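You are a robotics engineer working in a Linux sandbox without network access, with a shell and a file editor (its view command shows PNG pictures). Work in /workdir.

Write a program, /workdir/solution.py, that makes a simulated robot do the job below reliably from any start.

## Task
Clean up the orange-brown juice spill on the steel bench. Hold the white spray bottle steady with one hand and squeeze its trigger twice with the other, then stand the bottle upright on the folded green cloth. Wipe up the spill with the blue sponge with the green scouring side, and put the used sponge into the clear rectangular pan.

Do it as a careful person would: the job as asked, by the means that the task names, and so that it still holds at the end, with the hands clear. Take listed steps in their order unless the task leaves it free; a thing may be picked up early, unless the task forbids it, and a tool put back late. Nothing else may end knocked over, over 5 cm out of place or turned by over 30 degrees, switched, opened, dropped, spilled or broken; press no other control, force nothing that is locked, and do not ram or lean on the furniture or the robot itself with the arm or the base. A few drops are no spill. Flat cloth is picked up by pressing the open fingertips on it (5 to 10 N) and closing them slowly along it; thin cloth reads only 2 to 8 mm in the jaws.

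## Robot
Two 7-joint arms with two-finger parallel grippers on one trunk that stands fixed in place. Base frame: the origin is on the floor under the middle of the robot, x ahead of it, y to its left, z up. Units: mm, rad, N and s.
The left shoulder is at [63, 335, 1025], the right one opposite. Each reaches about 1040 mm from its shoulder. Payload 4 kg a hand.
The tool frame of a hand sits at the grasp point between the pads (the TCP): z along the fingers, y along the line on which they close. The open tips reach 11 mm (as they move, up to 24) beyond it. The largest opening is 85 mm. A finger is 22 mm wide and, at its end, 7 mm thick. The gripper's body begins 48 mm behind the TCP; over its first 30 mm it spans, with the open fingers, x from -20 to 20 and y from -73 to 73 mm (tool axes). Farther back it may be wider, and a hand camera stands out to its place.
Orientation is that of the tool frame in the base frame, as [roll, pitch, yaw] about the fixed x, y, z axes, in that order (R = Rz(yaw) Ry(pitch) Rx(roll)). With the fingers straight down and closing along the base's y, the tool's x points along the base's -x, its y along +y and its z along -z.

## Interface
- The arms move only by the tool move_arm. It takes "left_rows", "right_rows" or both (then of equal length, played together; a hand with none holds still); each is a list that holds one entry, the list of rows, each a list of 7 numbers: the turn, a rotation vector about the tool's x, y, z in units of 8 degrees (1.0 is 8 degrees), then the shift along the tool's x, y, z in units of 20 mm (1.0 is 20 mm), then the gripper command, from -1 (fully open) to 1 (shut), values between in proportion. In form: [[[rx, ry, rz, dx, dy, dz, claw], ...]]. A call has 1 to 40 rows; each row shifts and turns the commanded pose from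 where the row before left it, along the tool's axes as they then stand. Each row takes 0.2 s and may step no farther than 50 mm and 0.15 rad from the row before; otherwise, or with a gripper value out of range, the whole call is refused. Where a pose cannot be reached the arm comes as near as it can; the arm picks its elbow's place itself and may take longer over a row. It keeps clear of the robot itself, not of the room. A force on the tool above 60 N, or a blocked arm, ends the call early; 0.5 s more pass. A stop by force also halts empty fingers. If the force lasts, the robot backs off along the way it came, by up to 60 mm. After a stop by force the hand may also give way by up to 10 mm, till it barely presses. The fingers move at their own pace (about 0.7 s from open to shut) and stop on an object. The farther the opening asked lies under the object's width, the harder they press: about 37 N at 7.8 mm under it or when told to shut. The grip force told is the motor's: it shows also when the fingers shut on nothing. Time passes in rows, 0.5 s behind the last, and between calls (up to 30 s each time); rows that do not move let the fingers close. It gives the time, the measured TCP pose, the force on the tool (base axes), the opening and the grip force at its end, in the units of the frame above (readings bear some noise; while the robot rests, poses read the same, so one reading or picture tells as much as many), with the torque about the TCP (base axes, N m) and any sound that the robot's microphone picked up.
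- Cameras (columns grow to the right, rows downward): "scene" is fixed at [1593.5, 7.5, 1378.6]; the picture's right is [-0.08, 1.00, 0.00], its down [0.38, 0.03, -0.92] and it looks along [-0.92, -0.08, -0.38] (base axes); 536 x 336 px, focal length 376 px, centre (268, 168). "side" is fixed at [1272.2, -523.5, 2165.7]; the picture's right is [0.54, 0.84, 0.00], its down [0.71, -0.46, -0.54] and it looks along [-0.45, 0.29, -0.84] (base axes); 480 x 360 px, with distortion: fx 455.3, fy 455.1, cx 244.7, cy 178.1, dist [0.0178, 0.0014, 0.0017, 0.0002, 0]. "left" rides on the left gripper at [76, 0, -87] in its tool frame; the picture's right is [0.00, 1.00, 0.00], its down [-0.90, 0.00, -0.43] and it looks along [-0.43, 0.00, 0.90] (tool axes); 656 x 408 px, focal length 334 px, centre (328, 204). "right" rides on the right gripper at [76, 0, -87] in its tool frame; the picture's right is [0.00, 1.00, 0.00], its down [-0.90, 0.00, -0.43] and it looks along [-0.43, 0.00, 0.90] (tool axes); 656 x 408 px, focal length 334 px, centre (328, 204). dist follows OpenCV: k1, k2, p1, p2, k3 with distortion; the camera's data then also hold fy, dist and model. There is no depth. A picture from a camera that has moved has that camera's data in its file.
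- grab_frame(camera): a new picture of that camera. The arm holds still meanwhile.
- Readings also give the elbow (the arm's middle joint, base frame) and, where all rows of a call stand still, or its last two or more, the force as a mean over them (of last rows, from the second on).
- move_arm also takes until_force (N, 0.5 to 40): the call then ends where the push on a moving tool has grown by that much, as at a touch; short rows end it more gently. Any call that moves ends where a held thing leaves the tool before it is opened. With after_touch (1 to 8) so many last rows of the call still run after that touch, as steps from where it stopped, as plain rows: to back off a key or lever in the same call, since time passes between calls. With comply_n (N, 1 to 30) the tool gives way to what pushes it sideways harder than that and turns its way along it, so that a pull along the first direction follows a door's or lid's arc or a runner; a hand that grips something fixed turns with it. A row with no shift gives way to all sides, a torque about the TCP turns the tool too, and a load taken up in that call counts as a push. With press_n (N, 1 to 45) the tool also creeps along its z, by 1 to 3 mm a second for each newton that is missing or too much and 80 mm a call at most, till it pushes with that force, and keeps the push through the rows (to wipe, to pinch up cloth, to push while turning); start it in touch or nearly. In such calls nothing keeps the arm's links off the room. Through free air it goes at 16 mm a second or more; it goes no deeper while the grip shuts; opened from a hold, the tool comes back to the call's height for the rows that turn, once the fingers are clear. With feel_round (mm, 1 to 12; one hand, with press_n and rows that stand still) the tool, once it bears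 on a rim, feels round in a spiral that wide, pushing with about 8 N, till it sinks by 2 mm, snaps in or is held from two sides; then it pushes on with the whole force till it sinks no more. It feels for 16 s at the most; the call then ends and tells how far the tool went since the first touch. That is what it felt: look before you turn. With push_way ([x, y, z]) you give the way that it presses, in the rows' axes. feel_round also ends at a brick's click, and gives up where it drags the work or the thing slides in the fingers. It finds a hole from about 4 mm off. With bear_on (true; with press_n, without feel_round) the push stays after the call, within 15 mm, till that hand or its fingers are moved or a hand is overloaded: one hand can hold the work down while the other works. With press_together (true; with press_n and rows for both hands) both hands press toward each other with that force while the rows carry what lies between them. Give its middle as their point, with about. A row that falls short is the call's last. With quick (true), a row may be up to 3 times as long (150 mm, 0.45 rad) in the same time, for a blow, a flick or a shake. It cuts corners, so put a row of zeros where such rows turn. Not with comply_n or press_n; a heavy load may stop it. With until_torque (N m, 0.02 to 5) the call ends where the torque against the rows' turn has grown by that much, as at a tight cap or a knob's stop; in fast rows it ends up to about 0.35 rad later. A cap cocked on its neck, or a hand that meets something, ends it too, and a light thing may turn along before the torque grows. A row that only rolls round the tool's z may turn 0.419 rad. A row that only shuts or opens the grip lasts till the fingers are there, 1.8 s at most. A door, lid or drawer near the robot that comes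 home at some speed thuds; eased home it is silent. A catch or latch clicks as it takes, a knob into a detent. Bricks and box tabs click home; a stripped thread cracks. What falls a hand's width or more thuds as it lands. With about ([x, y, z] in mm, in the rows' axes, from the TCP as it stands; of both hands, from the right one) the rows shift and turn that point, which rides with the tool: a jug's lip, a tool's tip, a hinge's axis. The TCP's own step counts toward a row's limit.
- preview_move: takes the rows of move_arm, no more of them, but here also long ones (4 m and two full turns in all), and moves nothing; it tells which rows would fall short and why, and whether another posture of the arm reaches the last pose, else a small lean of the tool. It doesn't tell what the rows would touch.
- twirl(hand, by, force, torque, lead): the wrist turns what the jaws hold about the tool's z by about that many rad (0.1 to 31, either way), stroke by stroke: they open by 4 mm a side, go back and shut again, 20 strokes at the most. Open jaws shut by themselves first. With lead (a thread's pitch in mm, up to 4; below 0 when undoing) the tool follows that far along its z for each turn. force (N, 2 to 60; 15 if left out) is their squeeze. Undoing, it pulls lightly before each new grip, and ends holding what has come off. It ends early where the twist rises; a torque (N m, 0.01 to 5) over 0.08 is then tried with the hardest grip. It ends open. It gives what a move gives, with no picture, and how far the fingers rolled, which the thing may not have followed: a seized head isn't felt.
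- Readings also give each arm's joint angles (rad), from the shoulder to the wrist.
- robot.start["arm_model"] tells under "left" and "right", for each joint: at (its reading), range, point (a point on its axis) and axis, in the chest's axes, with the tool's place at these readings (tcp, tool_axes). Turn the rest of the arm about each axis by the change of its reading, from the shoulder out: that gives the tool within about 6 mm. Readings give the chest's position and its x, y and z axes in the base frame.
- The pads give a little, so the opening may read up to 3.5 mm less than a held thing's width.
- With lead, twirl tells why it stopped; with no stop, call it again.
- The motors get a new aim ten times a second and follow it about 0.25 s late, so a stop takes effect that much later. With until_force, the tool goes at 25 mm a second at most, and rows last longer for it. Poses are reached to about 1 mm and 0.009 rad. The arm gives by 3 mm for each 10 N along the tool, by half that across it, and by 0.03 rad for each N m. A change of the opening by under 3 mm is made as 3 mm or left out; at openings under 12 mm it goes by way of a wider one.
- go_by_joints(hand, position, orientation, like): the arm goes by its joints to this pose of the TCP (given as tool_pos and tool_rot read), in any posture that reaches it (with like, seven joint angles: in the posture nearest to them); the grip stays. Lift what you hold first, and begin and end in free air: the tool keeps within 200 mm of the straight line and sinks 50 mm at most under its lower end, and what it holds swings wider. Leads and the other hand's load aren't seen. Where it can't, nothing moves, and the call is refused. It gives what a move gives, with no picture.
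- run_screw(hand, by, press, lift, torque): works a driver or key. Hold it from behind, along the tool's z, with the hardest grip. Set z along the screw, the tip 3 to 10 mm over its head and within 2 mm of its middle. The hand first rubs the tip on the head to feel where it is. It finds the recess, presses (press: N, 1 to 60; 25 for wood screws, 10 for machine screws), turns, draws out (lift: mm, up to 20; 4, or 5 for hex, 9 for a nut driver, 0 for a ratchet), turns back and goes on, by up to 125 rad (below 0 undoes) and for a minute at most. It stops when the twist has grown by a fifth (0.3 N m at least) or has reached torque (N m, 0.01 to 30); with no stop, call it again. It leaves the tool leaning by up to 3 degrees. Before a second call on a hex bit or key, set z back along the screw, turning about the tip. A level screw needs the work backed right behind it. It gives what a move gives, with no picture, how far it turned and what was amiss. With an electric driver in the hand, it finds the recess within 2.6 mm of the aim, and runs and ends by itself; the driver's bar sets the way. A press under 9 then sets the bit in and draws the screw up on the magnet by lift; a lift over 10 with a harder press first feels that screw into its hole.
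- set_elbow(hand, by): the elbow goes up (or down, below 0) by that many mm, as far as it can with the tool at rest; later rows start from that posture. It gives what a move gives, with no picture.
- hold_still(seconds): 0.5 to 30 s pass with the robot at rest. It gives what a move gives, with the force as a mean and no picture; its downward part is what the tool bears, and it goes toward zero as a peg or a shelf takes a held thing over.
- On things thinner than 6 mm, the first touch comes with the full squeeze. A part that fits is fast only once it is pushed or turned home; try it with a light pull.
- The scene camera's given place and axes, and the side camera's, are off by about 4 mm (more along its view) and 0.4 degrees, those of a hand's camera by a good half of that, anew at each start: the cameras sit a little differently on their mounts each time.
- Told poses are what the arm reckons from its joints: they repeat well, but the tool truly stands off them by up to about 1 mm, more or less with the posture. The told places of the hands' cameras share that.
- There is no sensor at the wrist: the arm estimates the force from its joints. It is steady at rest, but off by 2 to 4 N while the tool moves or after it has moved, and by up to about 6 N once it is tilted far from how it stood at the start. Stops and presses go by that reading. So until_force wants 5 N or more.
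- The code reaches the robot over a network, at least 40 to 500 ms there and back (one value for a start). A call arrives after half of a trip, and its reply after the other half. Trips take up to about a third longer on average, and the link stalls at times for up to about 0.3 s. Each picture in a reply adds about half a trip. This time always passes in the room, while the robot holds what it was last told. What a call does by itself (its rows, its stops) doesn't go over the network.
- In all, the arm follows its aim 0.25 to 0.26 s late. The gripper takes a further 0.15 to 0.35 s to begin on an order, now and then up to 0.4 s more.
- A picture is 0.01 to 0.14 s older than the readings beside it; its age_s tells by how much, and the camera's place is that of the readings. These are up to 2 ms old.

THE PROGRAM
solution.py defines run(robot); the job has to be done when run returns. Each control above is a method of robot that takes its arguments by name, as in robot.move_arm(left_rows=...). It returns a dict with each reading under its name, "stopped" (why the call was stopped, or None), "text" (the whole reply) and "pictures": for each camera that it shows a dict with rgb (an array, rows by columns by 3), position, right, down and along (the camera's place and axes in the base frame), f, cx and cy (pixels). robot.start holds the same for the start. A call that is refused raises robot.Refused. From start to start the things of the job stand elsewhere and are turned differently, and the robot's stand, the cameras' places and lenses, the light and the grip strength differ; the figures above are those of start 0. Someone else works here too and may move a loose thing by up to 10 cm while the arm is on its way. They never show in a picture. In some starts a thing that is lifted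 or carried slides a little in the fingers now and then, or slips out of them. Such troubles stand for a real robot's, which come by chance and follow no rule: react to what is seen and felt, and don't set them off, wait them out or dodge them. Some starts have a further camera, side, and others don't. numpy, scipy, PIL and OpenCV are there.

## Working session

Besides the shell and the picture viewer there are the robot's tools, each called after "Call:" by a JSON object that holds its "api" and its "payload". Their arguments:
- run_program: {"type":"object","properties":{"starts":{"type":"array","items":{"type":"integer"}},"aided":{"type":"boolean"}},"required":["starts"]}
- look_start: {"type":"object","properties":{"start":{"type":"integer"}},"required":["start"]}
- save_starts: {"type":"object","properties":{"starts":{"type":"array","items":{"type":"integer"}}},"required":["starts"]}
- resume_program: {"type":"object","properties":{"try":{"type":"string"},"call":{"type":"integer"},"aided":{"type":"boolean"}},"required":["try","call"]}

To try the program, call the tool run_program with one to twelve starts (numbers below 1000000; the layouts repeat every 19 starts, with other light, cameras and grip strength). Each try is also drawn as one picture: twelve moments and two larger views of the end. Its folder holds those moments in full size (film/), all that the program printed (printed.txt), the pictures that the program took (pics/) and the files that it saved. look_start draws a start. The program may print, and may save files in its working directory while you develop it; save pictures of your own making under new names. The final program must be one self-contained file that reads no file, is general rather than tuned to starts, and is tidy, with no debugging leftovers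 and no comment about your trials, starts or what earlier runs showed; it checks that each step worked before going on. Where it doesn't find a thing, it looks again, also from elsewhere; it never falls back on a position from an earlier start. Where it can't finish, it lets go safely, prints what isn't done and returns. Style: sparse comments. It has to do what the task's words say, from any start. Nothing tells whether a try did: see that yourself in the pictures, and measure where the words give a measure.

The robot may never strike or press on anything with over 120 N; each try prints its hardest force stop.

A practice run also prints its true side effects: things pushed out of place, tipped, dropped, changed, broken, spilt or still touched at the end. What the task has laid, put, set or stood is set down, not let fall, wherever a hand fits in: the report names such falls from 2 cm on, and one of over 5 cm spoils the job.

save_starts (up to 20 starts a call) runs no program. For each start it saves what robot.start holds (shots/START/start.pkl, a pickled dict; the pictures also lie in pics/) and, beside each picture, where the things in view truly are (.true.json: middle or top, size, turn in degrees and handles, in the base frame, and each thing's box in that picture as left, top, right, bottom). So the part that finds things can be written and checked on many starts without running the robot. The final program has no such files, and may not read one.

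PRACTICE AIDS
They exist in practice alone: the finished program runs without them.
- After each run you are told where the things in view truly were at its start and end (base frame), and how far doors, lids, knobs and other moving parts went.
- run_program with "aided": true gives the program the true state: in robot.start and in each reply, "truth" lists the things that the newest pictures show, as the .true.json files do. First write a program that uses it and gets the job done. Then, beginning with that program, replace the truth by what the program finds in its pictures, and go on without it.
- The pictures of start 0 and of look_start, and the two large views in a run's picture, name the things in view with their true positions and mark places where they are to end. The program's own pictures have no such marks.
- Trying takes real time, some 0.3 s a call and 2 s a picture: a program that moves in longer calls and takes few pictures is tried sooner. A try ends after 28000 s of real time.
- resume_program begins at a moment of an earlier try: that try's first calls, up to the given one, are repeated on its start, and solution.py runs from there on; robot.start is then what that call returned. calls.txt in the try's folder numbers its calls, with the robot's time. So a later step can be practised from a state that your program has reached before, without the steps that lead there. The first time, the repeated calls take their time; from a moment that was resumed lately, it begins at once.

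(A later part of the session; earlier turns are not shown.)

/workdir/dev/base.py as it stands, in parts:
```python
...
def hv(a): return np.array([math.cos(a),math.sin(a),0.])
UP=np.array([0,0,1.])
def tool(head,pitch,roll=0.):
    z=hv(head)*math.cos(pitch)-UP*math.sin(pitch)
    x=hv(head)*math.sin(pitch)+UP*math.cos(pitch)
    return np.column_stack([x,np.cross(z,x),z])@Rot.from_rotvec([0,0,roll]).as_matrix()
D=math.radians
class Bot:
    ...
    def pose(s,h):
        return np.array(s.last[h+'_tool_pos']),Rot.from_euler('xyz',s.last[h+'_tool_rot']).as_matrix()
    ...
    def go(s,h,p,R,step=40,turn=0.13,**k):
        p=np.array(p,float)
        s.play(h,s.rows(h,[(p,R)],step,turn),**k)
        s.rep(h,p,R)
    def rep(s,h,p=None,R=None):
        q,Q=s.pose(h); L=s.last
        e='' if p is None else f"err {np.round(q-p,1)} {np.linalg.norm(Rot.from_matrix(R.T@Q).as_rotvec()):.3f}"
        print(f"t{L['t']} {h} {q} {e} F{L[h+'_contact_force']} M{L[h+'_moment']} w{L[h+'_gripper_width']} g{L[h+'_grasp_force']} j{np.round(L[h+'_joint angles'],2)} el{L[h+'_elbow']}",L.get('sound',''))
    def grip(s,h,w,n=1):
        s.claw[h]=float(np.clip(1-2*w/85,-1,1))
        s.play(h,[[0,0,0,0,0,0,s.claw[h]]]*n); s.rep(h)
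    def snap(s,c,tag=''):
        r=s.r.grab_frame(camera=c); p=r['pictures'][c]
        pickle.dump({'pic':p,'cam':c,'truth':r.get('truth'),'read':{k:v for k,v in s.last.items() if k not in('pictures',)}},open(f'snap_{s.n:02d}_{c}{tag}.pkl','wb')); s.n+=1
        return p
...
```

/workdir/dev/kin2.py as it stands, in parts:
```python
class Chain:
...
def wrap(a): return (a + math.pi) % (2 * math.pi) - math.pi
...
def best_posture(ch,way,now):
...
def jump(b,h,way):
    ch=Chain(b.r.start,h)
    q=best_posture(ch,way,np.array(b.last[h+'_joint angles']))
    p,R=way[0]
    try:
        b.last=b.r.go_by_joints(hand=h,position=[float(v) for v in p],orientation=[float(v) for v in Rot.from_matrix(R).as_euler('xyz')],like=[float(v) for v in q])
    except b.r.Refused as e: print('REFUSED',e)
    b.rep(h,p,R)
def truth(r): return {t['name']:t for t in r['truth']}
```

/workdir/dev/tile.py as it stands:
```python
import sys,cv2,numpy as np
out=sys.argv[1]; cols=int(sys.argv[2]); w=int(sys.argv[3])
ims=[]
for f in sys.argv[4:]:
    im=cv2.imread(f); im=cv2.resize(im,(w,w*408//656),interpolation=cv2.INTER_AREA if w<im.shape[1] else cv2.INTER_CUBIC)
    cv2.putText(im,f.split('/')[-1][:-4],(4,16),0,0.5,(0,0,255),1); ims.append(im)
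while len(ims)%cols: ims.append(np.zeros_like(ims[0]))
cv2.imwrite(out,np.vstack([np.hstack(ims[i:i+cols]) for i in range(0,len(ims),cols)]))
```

View /workdir/dev/m1.png

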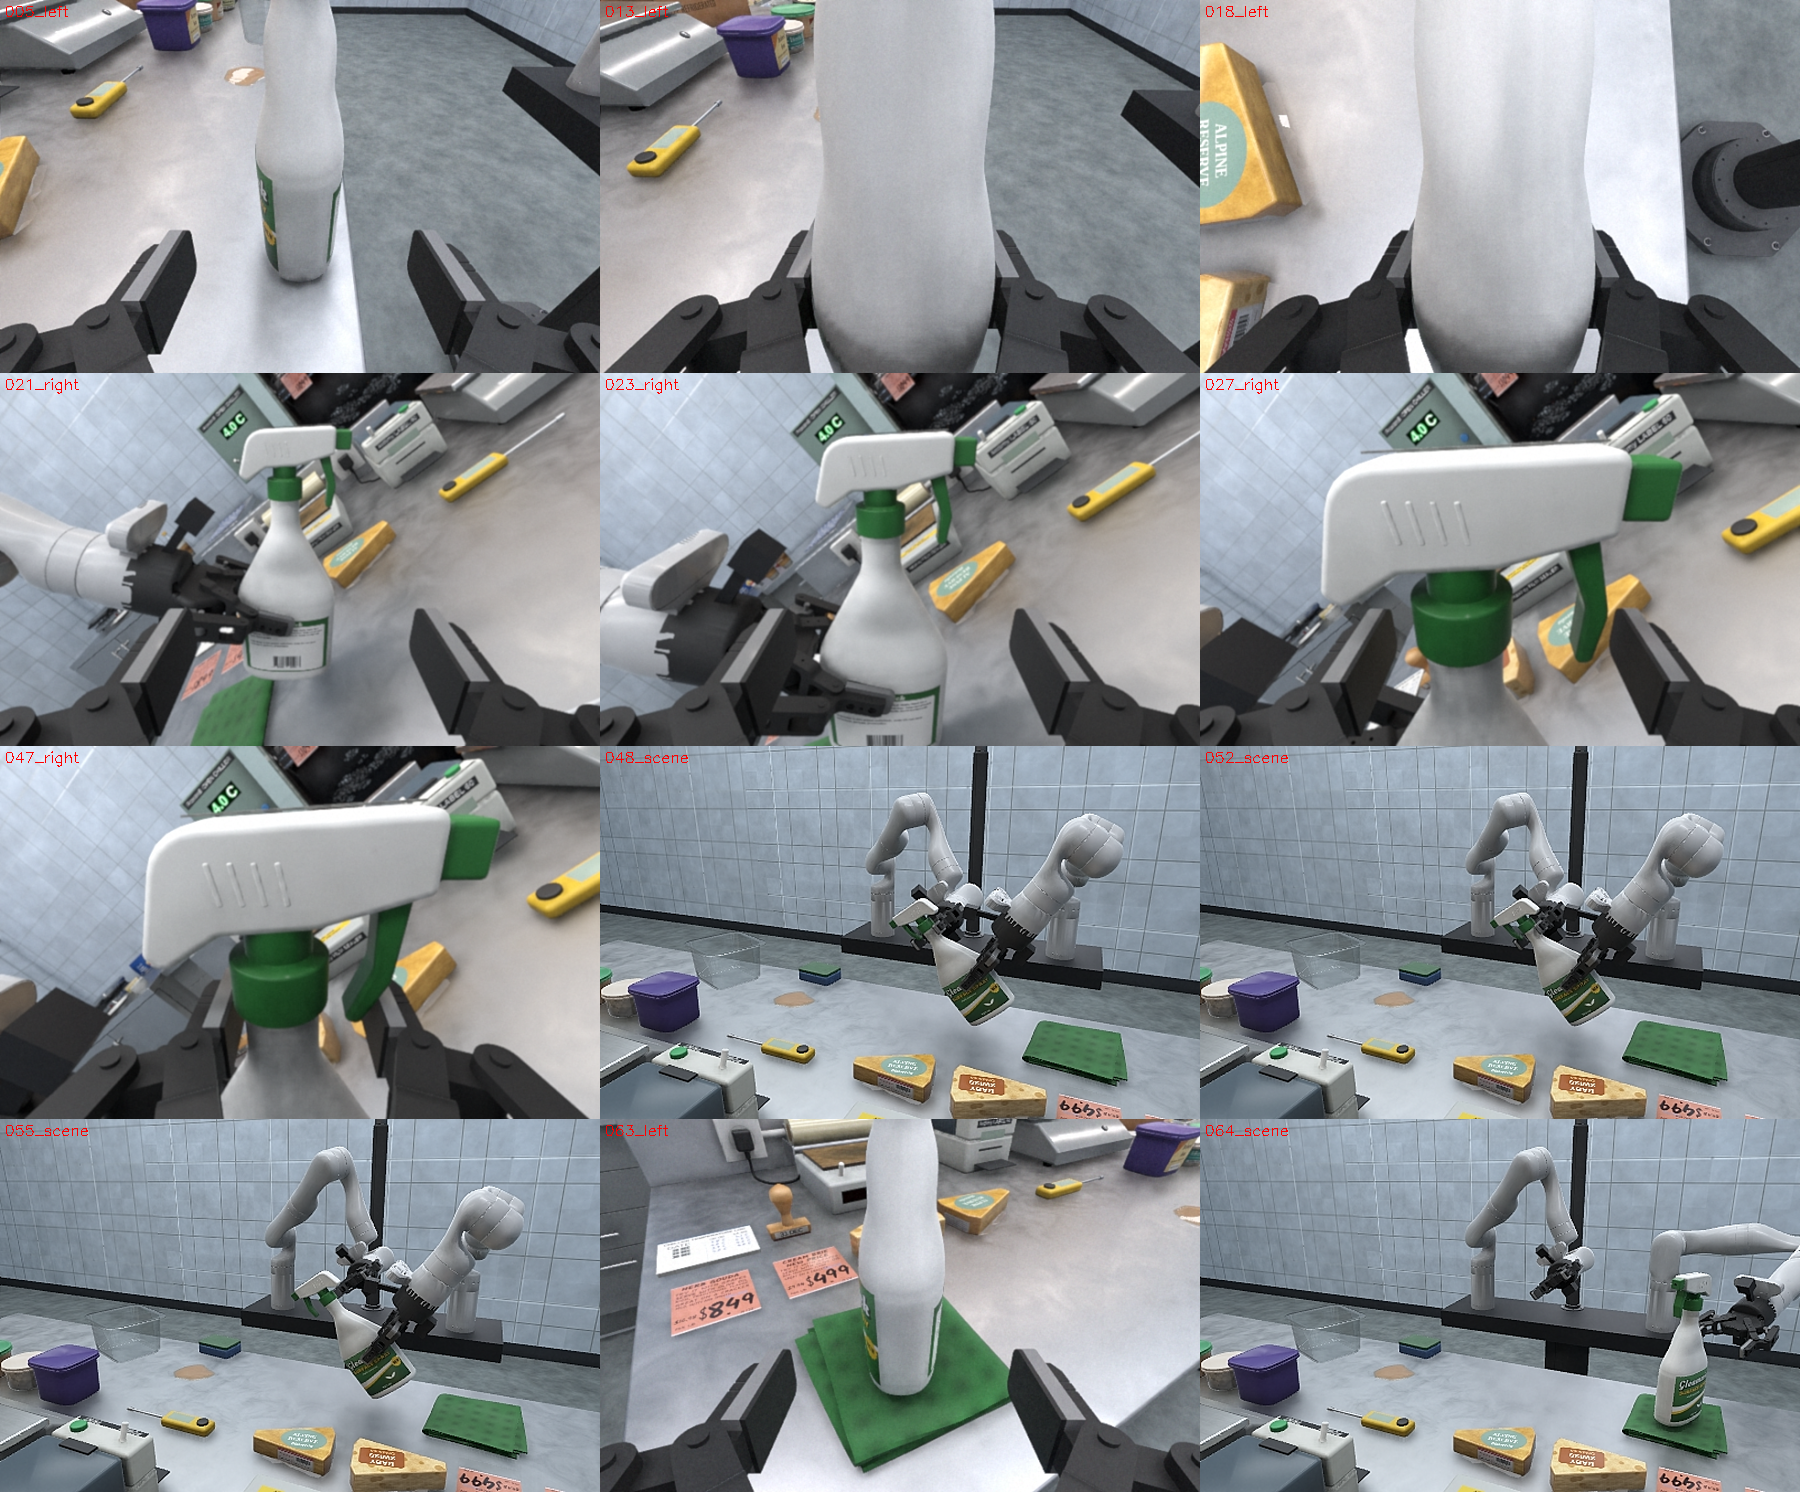

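```bash
cd /workdir; cat > dev/e3.py <<'E'
def run(robot):
    b=Bot(robot); T=truth(robot.start)
    sp=T['sponge']; C=np.array(sp['corners'])[:,:2]; e=[C[1]-C[0],C[2]-C[1]]; e=max(e,key=np.linalg.norm); a=math.atan2(e[1],e[0])
    if abs(wrap(a))>D(90): a=wrap(a+math.pi)
    c=np.array(sp['centre']); c[2]=831
    S=np.array([787,-221,831.]); pan=np.array(T['returns pan']['centre']); pa=D(T['returns pan']['yaw'])
    R=tool(a,D(70)); W=tool(0,D(70)); Rp=tool(wrap(pa+D(90)),D(70))
    way=[(c+[0,0,160],R),(c,R),(c+[0,0,50],R),(S+[-70,0,50],W),(S+[-70,0,0],W),(S+[60,0,0],W),(S+[0,0,140],W),(pan+[0,0,120],Rp),(pan-[0,0,10],Rp)]
    jump(b,'right',way); b.snap('right')
    b.go('right',*way[1],step=15); b.snap('right')
    for w in (60,56,52,48,40,0): b.grip('right',w)
    b.snap('right'); b.grip('right',46)
    b.go('right',*way[2],step=10); b.snap('right'); b.go('right',*way[3]); b.snap('right'); b.snap('scene')
    b.go('right',S+[-70,0,8],W)
    for z in (2,0,-2,-4): b.go('right',S+[-70,0,z],W)
    b.snap('scene')
    pw=[float(v) for v in W.T@-UP]
    b.go('right',S+[-20,0,-3],W,step=10,press_n=8,push_way=pw); b.snap('right'); b.snap('scene')
    p,_=b.pose('right'); b.go('right',[S[0]+60,S[1],p[2]],W,step=10,press_n=8,push_way=pw); b.snap('right'); b.snap('scene')
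    b.go('right',S+[-50,0,120],W); b.snap('right'); b.snap('scene')
    for dy in (20,-20):
        b.go('right',S+[-65,dy,10],W); b.go('right',S+[-65,dy,-3],W)
        p,_=b.pose('right'); b.go('right',[S[0]+60,S[1]+dy,p[2]],W,step=15,press_n=8,push_way=pw)
        b.go('right',S+[-50,0,120],W); b.snap('right'); b.snap('scene')
    b.go('right',*way[7]); b.snap('right')
    b.go('right',[*pan[:2],825],Rp,step=5,until_force=5); b.snap('right'); b.snap('scene')
    b.grip('right',68); b.snap('right'); b.go('right',*way[7],step=15); b.snap('right')
E
cat dev/base.py dev/kin2.py dev/e3.py > solution.py
cat > dev/pr.sh <<'E'
#!/bin/bash
d=$(ls -d runs/* | tail -1); sed -e 's/ el\[.*\]//' -e 's/ j\[.*\]//' $d/printed.txt | cut -c1-200; ls $d/pics/*.png | xargs -n1 basename | tr '\n' ' '
E
chmod +x dev/pr.sh
```

```text
(no output)
```

Call:
{"api": "run_program", "payload": {"starts": [1], "aided": true}}

```text
start 1: the program ran to its end; ended at 63 s after 53 calls; force stops 0; side effects: none; picture: runs/004_start1/film.png
truly, at the start (base frame, mm): spray bottle middle [676.0, 152.0, 935.0], turned 92.0 degrees; spray bottle trigger middle [678.0, 116.0, 1025.0], turned to -0.0 degrees (shut 0.0, open 20.0); folded cleaning cloth middle [772.0, 398.0, 810.0], turned 176.0 degrees; sponge middle [659.0, -231.0, 816.0]; returns pan middle [749.0, -454.0, 850.0], turned -111.0 degrees
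truly, at the end (base frame, mm): spray bottle middle [676.0, 152.0, 935.0], turned 92.0 degrees; spray bottle trigger middle [678.0, 116.0, 1025.0], turned to -0.0 degrees (shut 0.0, open 20.0); folded cleaning cloth middle [772.0, 398.0, 810.0], turned 176.0 degrees; sponge middle [749.0, -454.0, 820.0]; returns pan middle [749.0, -454.0, 850.0], turned -111.0 degrees; tub lid middle [975.0, -400.0, 885.0], turned -90.0 degrees; tub lid middle [970.0, -530.0, 851.0], turned -90.0 degrees; expired brined feta tub middle [975.0, -400.0, 843.0], turned -90.0 degrees; herb feta tub middle [970.0, -530.0, 826.0], turned -90.0 degrees; tub lid middle [980.0, -660.0, 860.0], turned -80.0 degrees; grated parmesan tub middle [980.0, -660.0, 831.0], turned -80.0 degrees; deli scale tare button middle [1121.0, -410.0, 864.0], slid to -0.0 (shut 0.0, open 2.0); cream brie wedge middle [1104.0, -631.0, 817.0], turned 85.0 degrees
truly, parts that move: spray bottle trigger turns from 0 (shut) to 20 (open) degrees: -0 at the start, -0 to -0 on the way, -0 at the end; thermometer button slides from 0 (shut) to 3 (open) mm: -0 at the start, -0 to -0 on the way, -0 at the end; deli scale tare button slides from 0 (shut) to 2 (open) mm: -0 at the start, -0 to -0 on the way, -0 at the end; print button slides from 0 (shut) to 3 (open) mm: -0 at the start, -0 to -0 on the way, -0 at the end; printer switch turns from -22 (shut) to 22 (open) degrees: -22 at the start, -22 to -22 on the way, -22 at the end
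 -7.4] 0.005 F[-1.0, -0.4, -0.2] M[0.04, -0.15, -0.09] w47.3 g5.2 j[ 0.22  0.74  0.05  1.16  0.04  0.9  -0.21] el[337.7, -275.0, 1335.9] 
t37.6 right [ 722.4 -201.4  841.3] err [ 0.4 -0.4  0.3] 0.005 F[-0.6, -0.1, -0.8] M[-0.1, -0.06, -0.14] w47.3 g5.0 j[ 0.26  0.83  0.07  1.33  0.05  0.64 -0.27] el[361.9, -254.1, 1307.8] 
t38.5 right [ 722.8 -200.6  831.6] err [0.8 0.4 3.6] 0.004 F[-2.0, -1.7, 5.0] M[0.08, -0.22, -0.04] w47.6 g7.3 j[ 0.26  0.84  0.06  1.34  0.05  0.61 -0.26] el[366.0, -255.0, 1304.0] 
t41.2 right [ 846.3 -199.5  828.2] err [-0.7  1.5 -3.4] 0.005 F[-4.4, 0.0, 6.7] M[-0.07, -0.12, -0.03] w47.6 g7.5 j[ 0.2   1.16  0.04  0.64  0.03  1.   -0.19] el[439.8, -259.1, 1191.1] 
t43.0 right [ 737.1 -222.1  945.6] err [ 0.1 -1.1 -5.4] 0.006 F[-0.9, -0.2, 0.7] M[-0.02, 0.0, 0.04] w47.3 g4.5 j[ 0.21  0.74  0.04  1.16  0.04  0.91 -0.21] el[338.1, -277.1, 1336.1] 
t44.6 right [ 721.9 -240.5  839.8] err [-0.1  0.5 -1.2] 0.005 F[-0.2, -0.9, 0.1] M[0.1, 0.0, 0.15] w47.3 g4.5 j[ 0.18  0.82  0.04  1.37  0.04  0.61 -0.18] el[363.0, -281.0, 1312.9] 
t45.5 right [ 723.3 -240.4  832.5] err [1.3 0.6 4.5] 0.004 F[-1.4, -1.0, 3.9] M[0.13, -0.08, 0.27] w47.6 g6.1 j[ 0.18  0.83  0.04  1.37  0.04  0.59 -0.19] el[366.8, -281.0, 1309.1] 
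t47.9 right [ 846.1 -241.2  828. ] err [-0.9 -0.2 -4.5] 0.006 F[-4.4, 0.3, 6.7] M[-0.16, -0.15, -0.05] w47.6 g7.2 j[ 0.13  1.14  0.03  0.69  0.02  0.96 -0.14] el[439.9, -284.1, 1200.0] 
t49.5 right [ 736.6 -221.3  942.6] err [-0.4 -0.3 -8.4] 0.007 F[-0.7, 0.4, -1.6] M[-0.08, -0.08, 0.08] w47.3 g5.6 j[ 0.21  0.74  0.04  1.16  0.05  0.91 -0.2 ] el[340.1, -277.0, 1335.1] 
t51.8 right [ 748.4 -453.5  971.7] err [-0.6  0.5  1.7] 0.005 F[-1.2, -1.9, -0.2] M[0.29, -0.18, 0.17] w47.3 g5.3 j[-0.09  0.76  0.12  1.03 -0.02  1.01 -0.19] el[348.2, -362.0, 1330.1] 
STOP stopped in row 29 (right hand): the force on the tool changed by as much as was asked; the commanded pose now lies on the row's line, as far along as the tool got
t58.5 right [ 750.8 -454.9  840. ] err [ 1.8 -0.9 15. ] 0.002 F[-1.8, 0.7, 1.1] M[-0.19, -0.15, 0.07] w47.3 g5.1 j[-0.09  0.89  0.12  1.21 -0.03  0.7  -0.2 ] el[386.0, -364.1, 1289.0] 
t60.1 right [ 750.8 -455.   840.1]  F[-1.5, 0.1, -0.4] M[-0.13, -0.15, 0.09] w68.4 g0.0 j[-0.09  0.89  0.12  1.22 -0.03  0.7  -0.19] el[385.0, -366.0, 1290.1] 
t62.8 right [ 748.9 -453.9  969.9] err [-0.1  0.1 -0.1] 0.003 F[-1.2, -0.8, -1.1] M[0.09, -0.09, -0.01] w68.4 g0.0 j[-0.09  0.76  0.13  1.04 -0.02  1.   -0.2 ] el[347.7, -361.2, 1329.9]
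```

```bash
cd /workdir; dev/pr.sh
```

```text
posture [-0.3   0.82 -0.69  1.02  0.15  1.33  1.24] end [-0.1   0.89  0.08  1.22  0.01  0.7  -0.23] slack 0.4 err 0.0025 elz 1196.0 jump 0.19
t4.8 right [ 658.8 -231.3  990.8] err [-0.2 -0.3 -0.2] 0.002 F[-1.2, -0.6, -0.7] M[0.01, -0.21, -0.01] w85.3 g0.1 
t7.9 right [ 659.  -230.   831.2] err [0.  1.  0.2] 0.003 F[-0.5, -1.1, -0.7] M[0.28, -0.07, -0.09] w85.3 g0.1 
t9.3 right [ 659.  -230.1  831.7]  F[-0.3, -0.9, 0.0] M[0.24, -0.03, -0.1] w60.8 g2.0 
t10.5 right [ 659.  -230.   831.9]  F[-0.5, -0.9, 1.5] M[0.25, -0.04, -0.12] w55.9 g4.2 
t11.7 right [ 659.1 -230.1  832.2]  F[-0.6, -0.9, 2.0] M[0.25, -0.03, -0.13] w52.0 g4.9 
t13.0 right [ 659.6 -230.3  832.8]  F[-1.0, -0.8, 2.1] M[0.24, -0.08, -0.14] w48.9 g6.2 
t15.0 right [ 660.  -230.1  833.3]  F[-0.8, -1.3, 3.6] M[0.23, -0.06, -0.12] w41.6 g8.1 
t17.0 right [ 660.7 -230.6  837.9]  F[-2.2, -1.0, 9.4] M[-0.01, -0.07, -0.12] w15.6 g36.5 
t19.6 right [ 661.4 -231.2  840.4]  F[-1.0, -0.4, -0.5] M[0.01, -0.06, 0.02] w47.3 g5.3 
t21.2 right [ 656.6 -229.8  871.2] err [-2.4  1.2 -9.8] 0.004 F[-1.1, 0.1, -2.5] M[0.09, -0.12, -0.07] w47.3 g4.8 
t24.5 right [ 717.3 -220.4  881.2] err [0.3 0.6 0.2] 0.003 F[-1.4, -0.9, 0.4] M[0.06, 0.04, -0.05] w47.3 g4.8 
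t25.9 right [ 717.5 -221.4  839.2] err [ 0.5 -0.4  0.2] 0.005 F[-1.3, -1.0, -0.6] M[0.03, -0.1, 0.1] w47.3 g5.1 
t26.7 right [ 717.1 -221.1  834.9] err [ 0.1 -0.1  1.9] 0.007 F[-1.5, -1.5, 2.1] M[0.13, -0.18, 0.15] w47.3 g6.1 
t27.6 right [ 717.2 -220.7  832.4] err [0.2 0.3 1.4] 0.007 F[-1.4, -1.3, 4.3] M[0.09, -0.14, 0.13] w47.6 g6.8 
t28.4 right [ 717.9 -220.7  830.5] err [0.9 0.3 1.5] 0.005 F[-1.6, -0.9, 6.8] M[0.02, -0.01, 0.07] w47.6 g7.0 
t29.2 right [ 717.2 -221.1  829.3] err [ 0.2 -0.1  2.3] 0.006 F[-0.2, -1.0, 8.5] M[0.12, 0.05, 0.07] w47.6 g7.7 
t31.0 right [ 764.6 -220.   827. ] err [-2.4  1.  -1. ] 0.008 F[-5.1, -1.4, 7.7] M[0.01, -0.2, 0.1] w47.6 g7.5 
t33.8 right [ 847.5 -220.6  827.1] err [0.5 0.4 0.1] 0.009 F[-4.2, -0.7, 7.2] M[0.03, -0.16, -0.04] w47.6 g7.6 
t36.0 right [ 736.7 -221.1  943.6] err [-0.3 -0.1 -7.4] 0.005 F[-1.0, -0.4, -0.2] M[0.04, -0.15, -0.09] w47.3 g5.2 
t37.6 right [ 722.4 -201.4  841.3] err [ 0.4 -0.4  0.3] 0.005 F[-0.6, -0.1, -0.8] M[-0.1, -0.06, -0.14] w47.3 g5.0 
t38.5 right [ 722.8 -200.6  831.6] err [0.8 0.4 3.6] 0.004 F[-2.0, -1.7, 5.0] M[0.08, -0.22, -0.04] w47.6 g7.3 
t41.2 right [ 846.3 -199.5  828.2] err [-0.7  1.5 -3.4] 0.005 F[-4.4, 0.0, 6.7] M[-0.07, -0.12, -0.03] w47.6 g7.5 
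t43.0 right [ 737.1 -222.1  945.6] err [ 0.1 -1.1 -5.4] 0.006 F[-0.9, -0.2, 0.7] M[-0.02, 0.0, 0.04] w47.3 g4.5 
t44.6 right [ 721.9 -240.5  839.8] err [-0.1  0.5 -1.2] 0.005 F[-0.2, -0.9, 0.1] M[0.1, 0.0, 0.15] w47.3 g4.5 
t45.5 right [ 723.3 -240.4  832.5] err [1.3 0.6 4.5] 0.004 F[-1.4, -1.0, 3.9] M[0.13, -0.08, 0.27] w47.6 g6.1 
t47.9 right [ 846.1 -241.2  828. ] err [-0.9 -0.2 -4.5] 0.006 F[-4.4, 0.3, 6.7] M[-0.16, -0.15, -0.05] w47.6 g7.2 
t49.5 right [ 736.6 -221.3  942.6] err [-0.4 -0.3 -8.4] 0.007 F[-0.7, 0.4, -1.6] M[-0.08, -0.08, 0.08] w47.3 g5.6 
t51.8 right [ 748.4 -453.5  971.7] err [-0.6  0.5  1.7] 0.005 F[-1.2, -1.9, -0.2] M[0.29, -0.18, 0.17] w47.3 g5.3 
STOP stopped in row 29 (right hand): the force on the tool changed by as much as was asked; the commanded pose now lies on the row's line, as far along as the tool got
t58.5 right [ 750.8 -454.9  840. ] err [ 1.8 -0.9 15. ] 0.002 F[-1.8, 0.7, 1.1] M[-0.19, -0.15, 0.07] w47.3 g5.1 
t60.1 right [ 750.8 -455.   840.1]  F[-1.5, 0.1, -0.4] M[-0.13, -0.15, 0.09] w68.4 g0.0 
t62.8 right [ 748.9 -453.9  969.9] err [-0.1  0.1 -0.1] 0.003 F[-1.2, -0.8, -1.1] M[0.09, -0.09, -0.01] w68.4 g0.0 
000_left.png 000_right.png 000_scene.png 000_side.png 002_right.png 005_right.png 013_right.png 017_right.png 019_right.png 021_scene.png 027_scene.png 029_right.png 030_scene.png 032_right.png 033_scene.png 035_right.png 036_scene.png 042_right.png 043_scene.png 049_right.png 050_scene.png 052_right.png 055_right.png 056_scene.png 058_right.png 060_right.png 
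```

```bash
cd /workdir; P=runs/004_start1/pics; python3 dev/tile.py dev/m1.png 3 600 $P/{002,013,019,029,032,035,042,049,052,055,056,060}*.png
```

```text
(no output)
```

View /workdir/dev/m1.png

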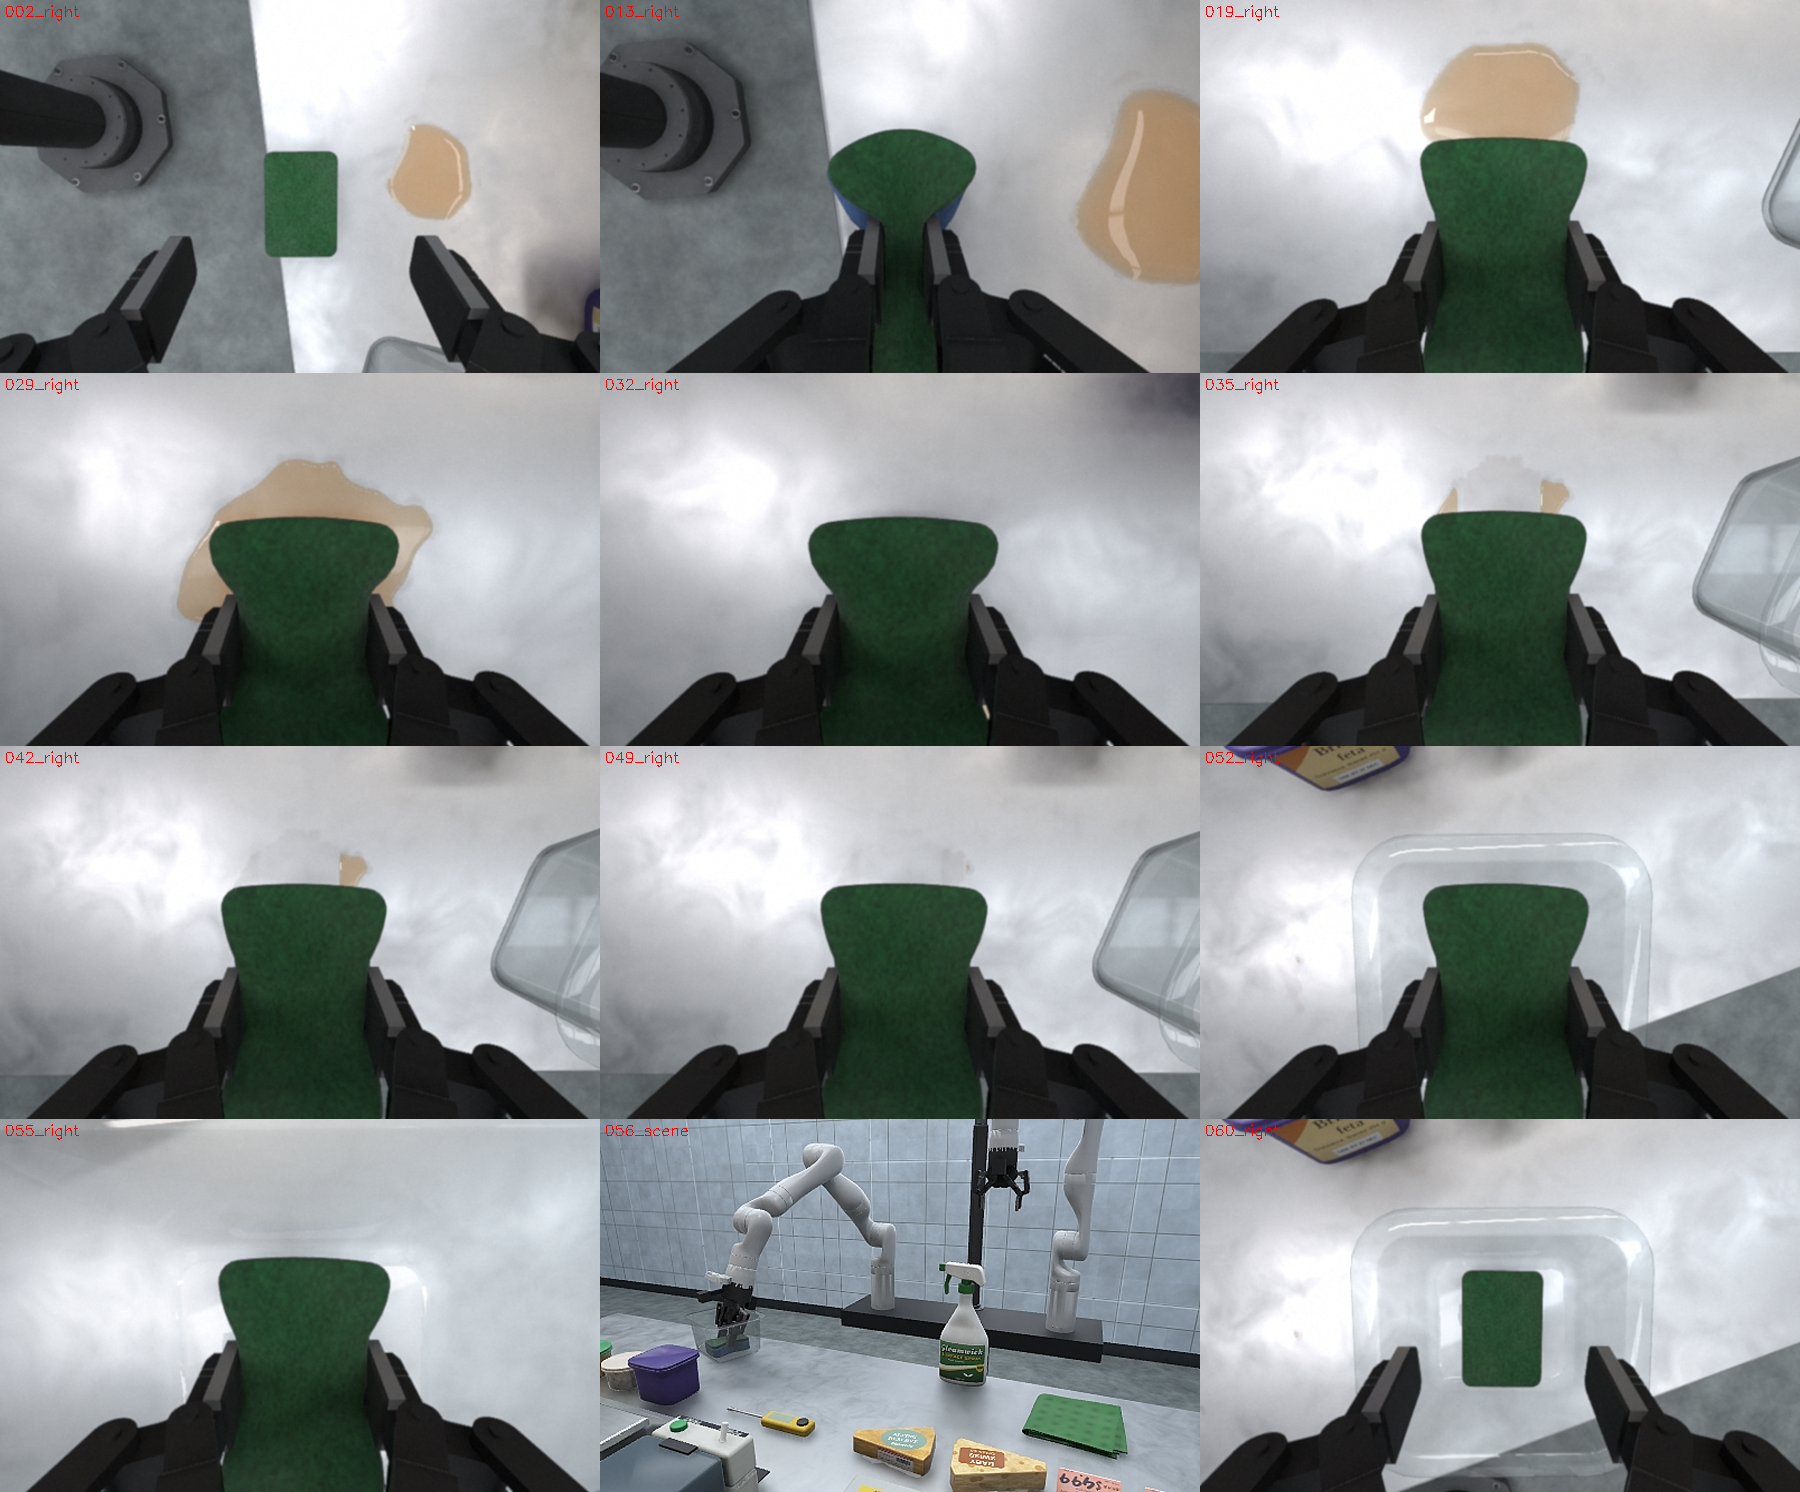

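```bash
cd /workdir; cat > dev/e4.py <<'E'
import builtins
LOG=open('log.txt','w')
def print(*a): builtins.print(*a,file=LOG,flush=True)
class Spy:
    def __init__(s,r): s.r=r; s.start=r.start; s.Refused=r.Refused; s.T=truth(r.start); s.h='left'
    def __getattr__(s,n):
        def f(**k):
            r=getattr(s.r,n)(**k)
            if 'truth' in r and 'left_tool_pos' in r:
                T=truth(r); h=s.h
                p=np.array(r[h+'_tool_pos']); R=Rot.from_euler('xyz',r[h+'_tool_rot']).as_matrix()
                o=''
                for nme in('spray bottle','sponge','folded cleaning cloth','returns pan'):
                    if nme in T:
                        c=np.array(T[nme]['centre'])
                        if nme in s.T and np.linalg.norm(c-s.T[nme]['centre'])>1.5: o+=f" | {nme} {c} rel {(R.T@(c-p)).round()} yaw {T[nme].get('yaw')} tilt {T[nme].get('tilt')}"
                        s.T[nme]=T[nme]
                heard=[l for l in r['text'].split('\n') if l.startswith('heard')]
                if o or heard or r['stopped']: print('   ##',r['t'],n,o,heard,r['stopped'])
            return r
        return f
def run(robot):
    robot=Spy(robot); b=Bot(robot); T=robot.T
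    def bot(foot,head,tilt=0): return np.array(foot,float),Rot.from_euler('ZY',[head,tilt]).as_matrix()
    def at(b_,g): return b_[0]+b_[1]@g[0],b_[1]@g[1]
    G=(np.array([-12,0,85.]),tool(0,D(15)))
    def B0():
        B=T['spray bottle']; a=D(B['yaw']+180); c=np.array(B['centre'])-1.5*hv(a); c[2]=800; return c,a
    b.go('right',[400,-300,1200],b.pose('right')[1]); b.grip('right',0); b.grip('left',0)
    jump(b,'right',[(np.array([480,-230,1250.]),tool(0,D(35)))]); jump(b,'left',[(np.array([480,230,1250.]),tool(0,D(35)))])
    b.snap('left'); b.snap('right')
    b.go('left',[650,280,1200],tool(0,D(65))); b.go('right',[650,-280,1200],tool(0,D(65))); b.snap('left'); b.snap('right')
    b.go('right',[480,-230,1200],tool(D(50),D(20))); b.go('left',[600,330,1200],tool(0,D(65))); b.grip('left',85); b.grip('right',85)
    Bs=bot([720,240,860],D(-80),D(45))
    def ways():
        c,a=B0(); g=at(bot(c,a),G); pre=(g[0]-110*g[1][:,2],g[1]); high=(pre[0]-50*hv(a)+[0,0,120],pre[1])
        cl=T['folded cleaning cloth']['centre']
        return [high,pre,g,at(bot(c+[0,0,45],a),G),at(Bs,G),at(bot([cl[0],cl[1],845],D(-40)),G)]
    w=ways(); jump(b,'left',[(w[0][0]+[0,0,100],w[0][1])]+w); b.snap('right')
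    b.go('left',*ways()[0]); b.snap('left'); b.snap('right')
    b.go('left',*ways()[1]); b.snap('left'); b.snap('right')
    w=ways(); b.go('left',*w[1]); b.go('left',*w[2],step=15); b.snap('right'); b.grip('left',0)
    b.go('left',*w[3],step=10); b.snap('right')
    b.go('left',*w[4],step=20,turn=0.07); b.snap('right')
    b.last=robot.hold_still(seconds=8); b.rep('left')
    if b.last['left_gripper_width']>40:
        b.go('left',*ways()[5],step=20,turn=0.07); b.snap('left'); b.snap('right'); w=ways(); b.go('left',*w[5])
        b.go('left',w[5][0]-[0,0,40],w[5][1],step=4,until_force=8)
    b.grip('left',85); p,R=b.pose('left'); b.go('left',p-110*R[:,2],R,step=15); b.snap('left'); b.snap('right')
    p,R=b.pose('left'); b.go('left',p+[0,0,250],R)
    robot.h='right'
    def sw():
        sp=T['sponge']; C=np.array(sp['corners'])[:,:2]; e=max([C[1]-C[0],C[2]-C[1]],key=np.linalg.norm); a=math.atan2(e[1],e[0])
        if abs(wrap(a-0.4))>D(90): a=wrap(a+math.pi)
        c=np.array(sp['centre']); c[2]=832; R=tool(a,D(60)); W=tool(0.2,D(60)); pan=np.array(T['returns pan']['centre'])
        return [(c+[0,0,200],R),(c+[0,0,80],R),(c,R),(c+[0,0,50],R),(np.array([720,-170,880.]),W),(np.array([720,-170,980.]),W),(pan+[0,0,130],tool(0,D(70)))]
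    w=sw()
    if best_posture(Chain(robot.start,'right'),w[2:],np.zeros(7)) is None or best_posture(Chain(robot.start,'right'),w,np.zeros(7)) is None: return
    jump(b,'right',w); b.snap('right'); b.go('right',*sw()[1]); b.snap('right'); w=sw(); b.go('right',*w[1]); b.go('right',*w[2],step=15); b.grip('right',40)
    for p in w[3:]:
        b.go('right',*p,step=15); b.snap('right')
        if b.last['stopped']: return
    pan=np.array(T['returns pan']['centre']); b.go('right',pan+[0,0,130],w[-1][1]); b.go('right',[*pan[:2],830],w[-1][1],step=5,until_force=6); b.grip('right',66); b.go('right',pan+[0,0,130],w[-1][1]); b.snap('right')
E
cat dev/base.py dev/kin2.py dev/e4.py > solution.py
```

```text
(no output)
```

Call:
{"api": "run_program", "payload": {"starts": [0,3,7,8,9,11,13,18], "aided": true}}

```text
start 0: the program ran to its end; ended at 81 s after 42 calls; force stops 0; side effects: sponge was laid on the spill, not wiped over it; picture: runs/005_start0/film.png
truly, at the start (base frame, mm): spray bottle middle [619.0, 17.0, 935.0], turned 74.0 degrees; spray bottle trigger middle [609.0, -18.0, 1025.0], turned to -0.0 degrees (shut 0.0, open 20.0); folded cleaning cloth middle [713.0, 416.0, 810.0], turned -141.0 degrees; sponge middle [662.0, 171.0, 816.0]; returns pan middle [672.0, -497.0, 850.0], turned -33.0 degrees
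truly, at the end (base frame, mm): spray bottle middle [714.0, 416.0, 955.0], turned 139.0 degrees; spray bottle trigger middle [742.0, 392.0, 1045.0], turned to -0.0 degrees (shut 0.0, open 20.0); folded cleaning cloth middle [713.0, 416.0, 810.0], turned -141.0 degrees; sponge middle [680.0, 191.0, 816.0]; returns pan middle [672.0, -497.0, 850.0], turned -33.0 degrees
truly, parts that move: spray bottle trigger turns from 0 (shut) to 20 (open) degrees: -0 at the start, -0 to -0 on the way, -0 at the end; thermometer button slides from 0 (shut) to 3 (open) mm: -0 at the start, -0 to -0 on the way, -0 at the end; sealer switch turns from -22 (shut) to 22 (open) degrees: -22 at the start, -22 to -22 on the way, -22 at the end; printer switch turns from -22 (shut) to 22 (open) degrees: -22 at the start, -22 to -22 on the way, -22 at the end

start 3: the program ran to its end; ended at 94 s after 42 calls; force stops 0; side effects: sponge was laid on the spill, not wiped over it; picture: runs/005_start3/film.png
truly, at the start (base frame, mm): spray bottle middle [649.0, 229.0, 935.0], turned -174.0 degrees; spray bottle trigger middle [686.0, 233.0, 1025.0], turned to -0.0 degrees (shut 0.0, open 20.0); folded cleaning cloth middle [671.0, 434.0, 810.0], turned -165.0 degrees; sponge middle [704.0, 71.0, 816.0]; returns pan middle [749.0, -336.0, 850.0], turned -88.0 degrees
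truly, at the end (base frame, mm): spray bottle middle [673.0, 431.0, 955.0], turned 140.0 degrees; spray bottle trigger middle [701.0, 408.0, 1045.0], turned to -0.0 degrees (shut 0.0, open 20.0); folded cleaning cloth middle [671.0, 434.0, 810.0], turned -165.0 degrees; sponge middle [704.0, 71.0, 816.0]; returns pan middle [749.0, -336.0, 850.0], turned -88.0 degrees
truly, parts that move: spray bottle trigger turns from 0 (shut) to 20 (open) degrees: -0 at the start, -0 to -0 on the way, -0 at the end; thermometer button slides from 0 (shut) to 3 (open) mm: -0 at the start, -0 to -0 on the way, -0 at the end; sealer switch turns from -22 (shut) to 22 (open) degrees: -22 at the start, -22 to -22 on the way, -22 at the end; printer switch turns from -22 (shut) to 22 (open) degrees: -22 at the start, -22 to -22 on the way, -22 at the end

start 7: the program crashed; ended at 37 s after 15 calls; force stops 0; side effects: sponge was laid on the spill, not wiped over it; picture: runs/005_start7/film.png
truly, at the start (base frame, mm): spray bottle middle [669.0, 151.0, 935.0], turned 74.0 degrees; spray bottle trigger middle [660.0, 116.0, 1025.0], turned to -0.0 degrees (shut 0.0, open 20.0); folded cleaning cloth middle [723.0, 428.0, 810.0], turned -139.0 degrees; sponge middle [788.0, -56.0, 816.0]; returns pan middle [694.0, -447.0, 850.0], turned 177.0 degrees
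truly, at the end (base frame, mm): spray bottle middle [669.0, 151.0, 935.0], turned 74.0 degrees; spray bottle trigger middle [660.0, 116.0, 1025.0], turned to -0.0 degrees (shut 0.0, open 20.0); folded cleaning cloth middle [723.0, 428.0, 810.0], turned -139.0 degrees; sponge middle [788.0, -56.0, 816.0]; returns pan middle [694.0, -447.0, 850.0], turned 177.0 degrees
truly, parts that move: spray bottle trigger turns from 0 (shut) to 20 (open) degrees: -0 at the start, -0 to -0 on the way, -0 at the end
Traceback (most recent call last):
  File "solution.py", line 183, in run
    w=ways(); jump(b,'left',[(w[0][0]+[0,0,100],w[0][1])]+w); b.snap('right')
              ~~~~^^^^^^^^^^^^^^^^^^^^^^^^^^^^^^^^^^^^^^^^^^
  File "solution.py", line 141, in jump
    b.last=b.r.go_by_joints(hand=h,position=[float(v) for v in p],orientation=[float(v) for v in Rot.from_matrix(R).as_euler('xyz')],like=[float(v) for v in q])
                                                                                                                                                             ^
TypeError: 'NoneType' object is not iterable

start 8: the program crashed; ended at 37 s after 15 calls; force stops 0; side effects: sponge was laid on the spill, not wiped over it; picture: runs/005_start8/film.png
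truly, at the start (base frame, mm): spray bottle middle [586.0, 164.0, 935.0], turned 174.0 degrees; spray bottle trigger middle [622.0, 160.0, 1025.0], turned to -0.0 degrees (shut 0.0, open 20.0); folded cleaning cloth middle [684.0, 352.0, 810.0], turned 89.0 degrees; sponge middle [757.0, -74.0, 816.0]; returns pan middle [643.0, -420.0, 850.0], turned -72.0 degrees
truly, at the end (base frame, mm): spray bottle middle [586.0, 164.0, 935.0], turned 174.0 degrees; spray bottle trigger middle [622.0, 160.0, 1025.0], turned to -0.0 degrees (shut 0.0, open 20.0); folded cleaning cloth middle [684.0, 352.0, 810.0], turned 89.0 degrees; sponge middle [757.0, -74.0, 816.0]; returns pan middle [643.0, -420.0, 850.0], turned -72.0 degrees
truly, parts that move: spray bottle trigger turns from 0 (shut) to 20 (open) degrees: -0 at the start, -0 to -0 on the way, -0 at the end
Traceback (most recent call last):
  File "solution.py", line 183, in run
    w=ways(); jump(b,'left',[(w[0][0]+[0,0,100],w[0][1])]+w); b.snap('right')
              ~~~~^^^^^^^^^^^^^^^^^^^^^^^^^^^^^^^^^^^^^^^^^^
  File "solution.py", line 141, in jump
    b.last=b.r.go_by_joints(hand=h,position=[float(v) for v in p],orientation=[float(v) for v in Rot.from_matrix(R).as_euler('xyz')],like=[float(v) for v in q])
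                                                                                                                                                             ^
TypeError: 'NoneType' object is not iterable

start 9: the program ran to its end; ended at 93 s after 42 calls; force stops 0; side effects: sponge was laid on the spill, not wiped over it; picture: runs/005_start9/film.png
truly, at the start (base frame, mm): spray bottle middle [590.0, 172.0, 935.0], turned -159.0 degrees; spray bottle trigger middle [624.0, 185.0, 1025.0], turned to -0.0 degrees (shut 0.0, open 20.0); folded cleaning cloth middle [657.0, 541.0, 810.0], turned 53.0 degrees; sponge middle [621.0, -8.0, 816.0]; returns pan middle [650.0, -383.0, 850.0], turned -108.0 degrees
truly, at the end (base frame, mm): spray bottle middle [658.0, 539.0, 955.0], turned 141.0 degrees; spray bottle trigger middle [687.0, 516.0, 1045.0], turned to -0.0 degrees (shut 0.0, open 20.0); folded cleaning cloth middle [657.0, 541.0, 810.0], turned 53.0 degrees; sponge middle [621.0, -8.0, 816.0]; returns pan middle [650.0, -383.0, 850.0], turned -108.0 degrees
truly, parts that move: spray bottle trigger turns from 0 (shut) to 20 (open) degrees: -0 at the start, -0 to -0 on the way, -0 at the end; thermometer button slides from 0 (shut) to 3 (open) mm: -0 at the start, -0 to -0 on the way, -0 at the end; sealer switch turns from -22 (shut) to 22 (open) degrees: -22 at the start, -22 to -22 on the way, -22 at the end; printer switch turns from -22 (shut) to 22 (open) degrees: -22 at the start, -22 to -22 on the way, -22 at the end; print button slides from 0 (shut) to 3 (open) mm: -0 at the start, -0 to -0 on the way, -0 at the end

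start 11: the program ran to its end; ended at 95 s after 42 calls; force stops 0; side effects: sponge was laid on the spill, not wiped over it; picture: runs/005_start11/film.png
truly, at the start (base frame, mm): spray bottle middle [624.0, 105.0, 935.0], turned 123.0 degrees; spray bottle trigger middle [645.0, 74.0, 1025.0], turned to -0.0 degrees (shut 0.0, open 20.0); folded cleaning cloth middle [667.0, 572.0, 810.0], turned -161.0 degrees; sponge middle [770.0, 5.0, 816.0]; returns pan middle [720.0, -409.0, 850.0], turned 91.0 degrees
truly, at the end (base frame, mm): spray bottle middle [669.0, 571.0, 955.0], turned 140.0 degrees; spray bottle trigger middle [698.0, 548.0, 1045.0], turned to -0.0 degrees (shut 0.0, open 20.0); folded cleaning cloth middle [667.0, 572.0, 810.0], turned -161.0 degrees; sponge middle [770.0, 5.0, 816.0]; returns pan middle [720.0, -409.0, 850.0], turned 91.0 degrees
truly, parts that move: spray bottle trigger turns from 0 (shut) to 20 (open) degrees: -0 at the start, -0 to -0 on the way, -0 at the end; thermometer button slides from 0 (shut) to 3 (open) mm: -0 at the start, -0 to -0 on the way, -0 at the end; sealer switch turns from -22 (shut) to 22 (open) degrees: -22 at the start, -22 to -22 on the way, -22 at the end; printer switch turns from -22 (shut) to 22 (open) degrees: -22 at the start, -22 to -22 on the way, -22 at the end; print button slides from 0 (shut) to 3 (open) mm: -0 at the start, -0 to -0 on the way, -0 at the end

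start 13: the program ran to its end; ended at 151 s after 62 calls; force stops 0; side effects: returns pan was pushed out of place; returns pan is still touched; sponge is still touched; sponge was laid on the spill, not wiped over it; picture: runs/005_start13/film.png
truly, at the start (base frame, mm): spray bottle middle [683.0, 76.0, 935.0], turned 161.0 degrees; spray bottle trigger middle [718.0, 64.0, 1025.0], turned to -0.0 degrees (shut 0.0, open 20.0); folded cleaning cloth middle [712.0, 431.0, 810.0], turned -9.0 degrees; sponge middle [626.0, -132.0, 816.0]; returns pan middle [663.0, -397.0, 850.0], turned 25.0 degrees
truly, at the end (base frame, mm): spray bottle middle [710.0, 433.0, 955.0], turned 140.0 degrees; spray bottle trigger middle [739.0, 409.0, 1045.0], turned to -0.0 degrees (shut 0.0, open 20.0); folded cleaning cloth middle [712.0, 431.0, 810.0], turned -9.0 degrees; sponge middle [660.0, -395.0, 962.0]; returns pan middle [659.0, -389.0, 978.0], turned 26.0 degrees; tub lid middle [925.0, -400.0, 885.0], turned -90.0 degrees; expired brined feta tub middle [925.0, -400.0, 843.0], turned -90.0 degrees; tub lid middle [920.0, -530.0, 851.0], turned -90.0 degrees; herb feta tub middle [920.0, -530.0, 826.0], turned -90.0 degrees; tub lid middle [930.0, -660.0, 860.0], turned -80.0 degrees; grated parmesan tub middle [930.0, -660.0, 831.0], turned -80.0 degrees; deli scale tare button middle [1071.0, -410.0, 864.0], slid to -0.0 (shut 0.0, open 2.0); probe thermometer middle [935.0, -136.0, 809.0], turned -90.0 degrees
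truly, parts that move: spray bottle trigger turns from 0 (shut) to 20 (open) degrees: -0 at the start, -0 to -0 on the way, -0 at the end; thermometer button slides from 0 (shut) to 3 (open) mm: -0 at the start, -0 to -0 on the way, -0 at the end; sealer switch turns from -22 (shut) to 22 (open) degrees: -22 at the start, -22 to -22 on the way, -22 at the end; deli scale tare button slides from 0 (shut) to 2 (open) mm: -0 at the start, -0 to -0 on the way, -0 at the end; print button slides from 0 (shut) to 3 (open) mm: -0 at the start, -0 to -0 on the way, -0 at the end; printer switch turns from -22 (shut) to 22 (open) degrees: -22 at the start, -22 to -22 on the way, -22 at the end

start 18: the program crashed; ended at 38 s after 15 calls; force stops 0; side effects: sponge was laid on the spill, not wiped over it; picture: runs/005_start18/film.png
truly, at the start (base frame, mm): spray bottle middle [702.0, 43.0, 935.0], turned 71.0 degrees; spray bottle trigger middle [690.0, 9.0, 1025.0], turned to -0.0 degrees (shut 0.0, open 20.0); folded cleaning cloth middle [673.0, 318.0, 810.0], turned -112.0 degrees; sponge middle [711.0, -89.0, 816.0]; returns pan middle [718.0, -555.0, 850.0], turned 148.0 degrees
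truly, at the end (base frame, mm): spray bottle middle [702.0, 43.0, 935.0], turned 71.0 degrees; spray bottle trigger middle [690.0, 9.0, 1025.0], turned to -0.0 degrees (shut 0.0, open 20.0); folded cleaning cloth middle [673.0, 318.0, 810.0], turned -112.0 degrees; sponge middle [711.0, -89.0, 816.0]; returns pan middle [718.0, -555.0, 850.0], turned 148.0 degrees
truly, parts that move: spray bottle trigger turns from 0 (shut) to 20 (open) degrees: -0 at the start, -0 to -0 on the way, -0 at the end
Traceback (most recent call last):
  File "solution.py", line 183, in run
    w=ways(); jump(b,'left',[(w[0][0]+[0,0,100],w[0][1])]+w); b.snap('right')
              ~~~~^^^^^^^^^^^^^^^^^^^^^^^^^^^^^^^^^^^^^^^^^^
  File "solution.py", line 141, in jump
    b.last=b.r.go_by_joints(hand=h,position=[float(v) for v in p],orientation=[float(v) for v in Rot.from_matrix(R).as_euler('xyz')],like=[float(v) for v in q])
                                                                                                                                                             ^
TypeError: 'NoneType' object is not iterable
```

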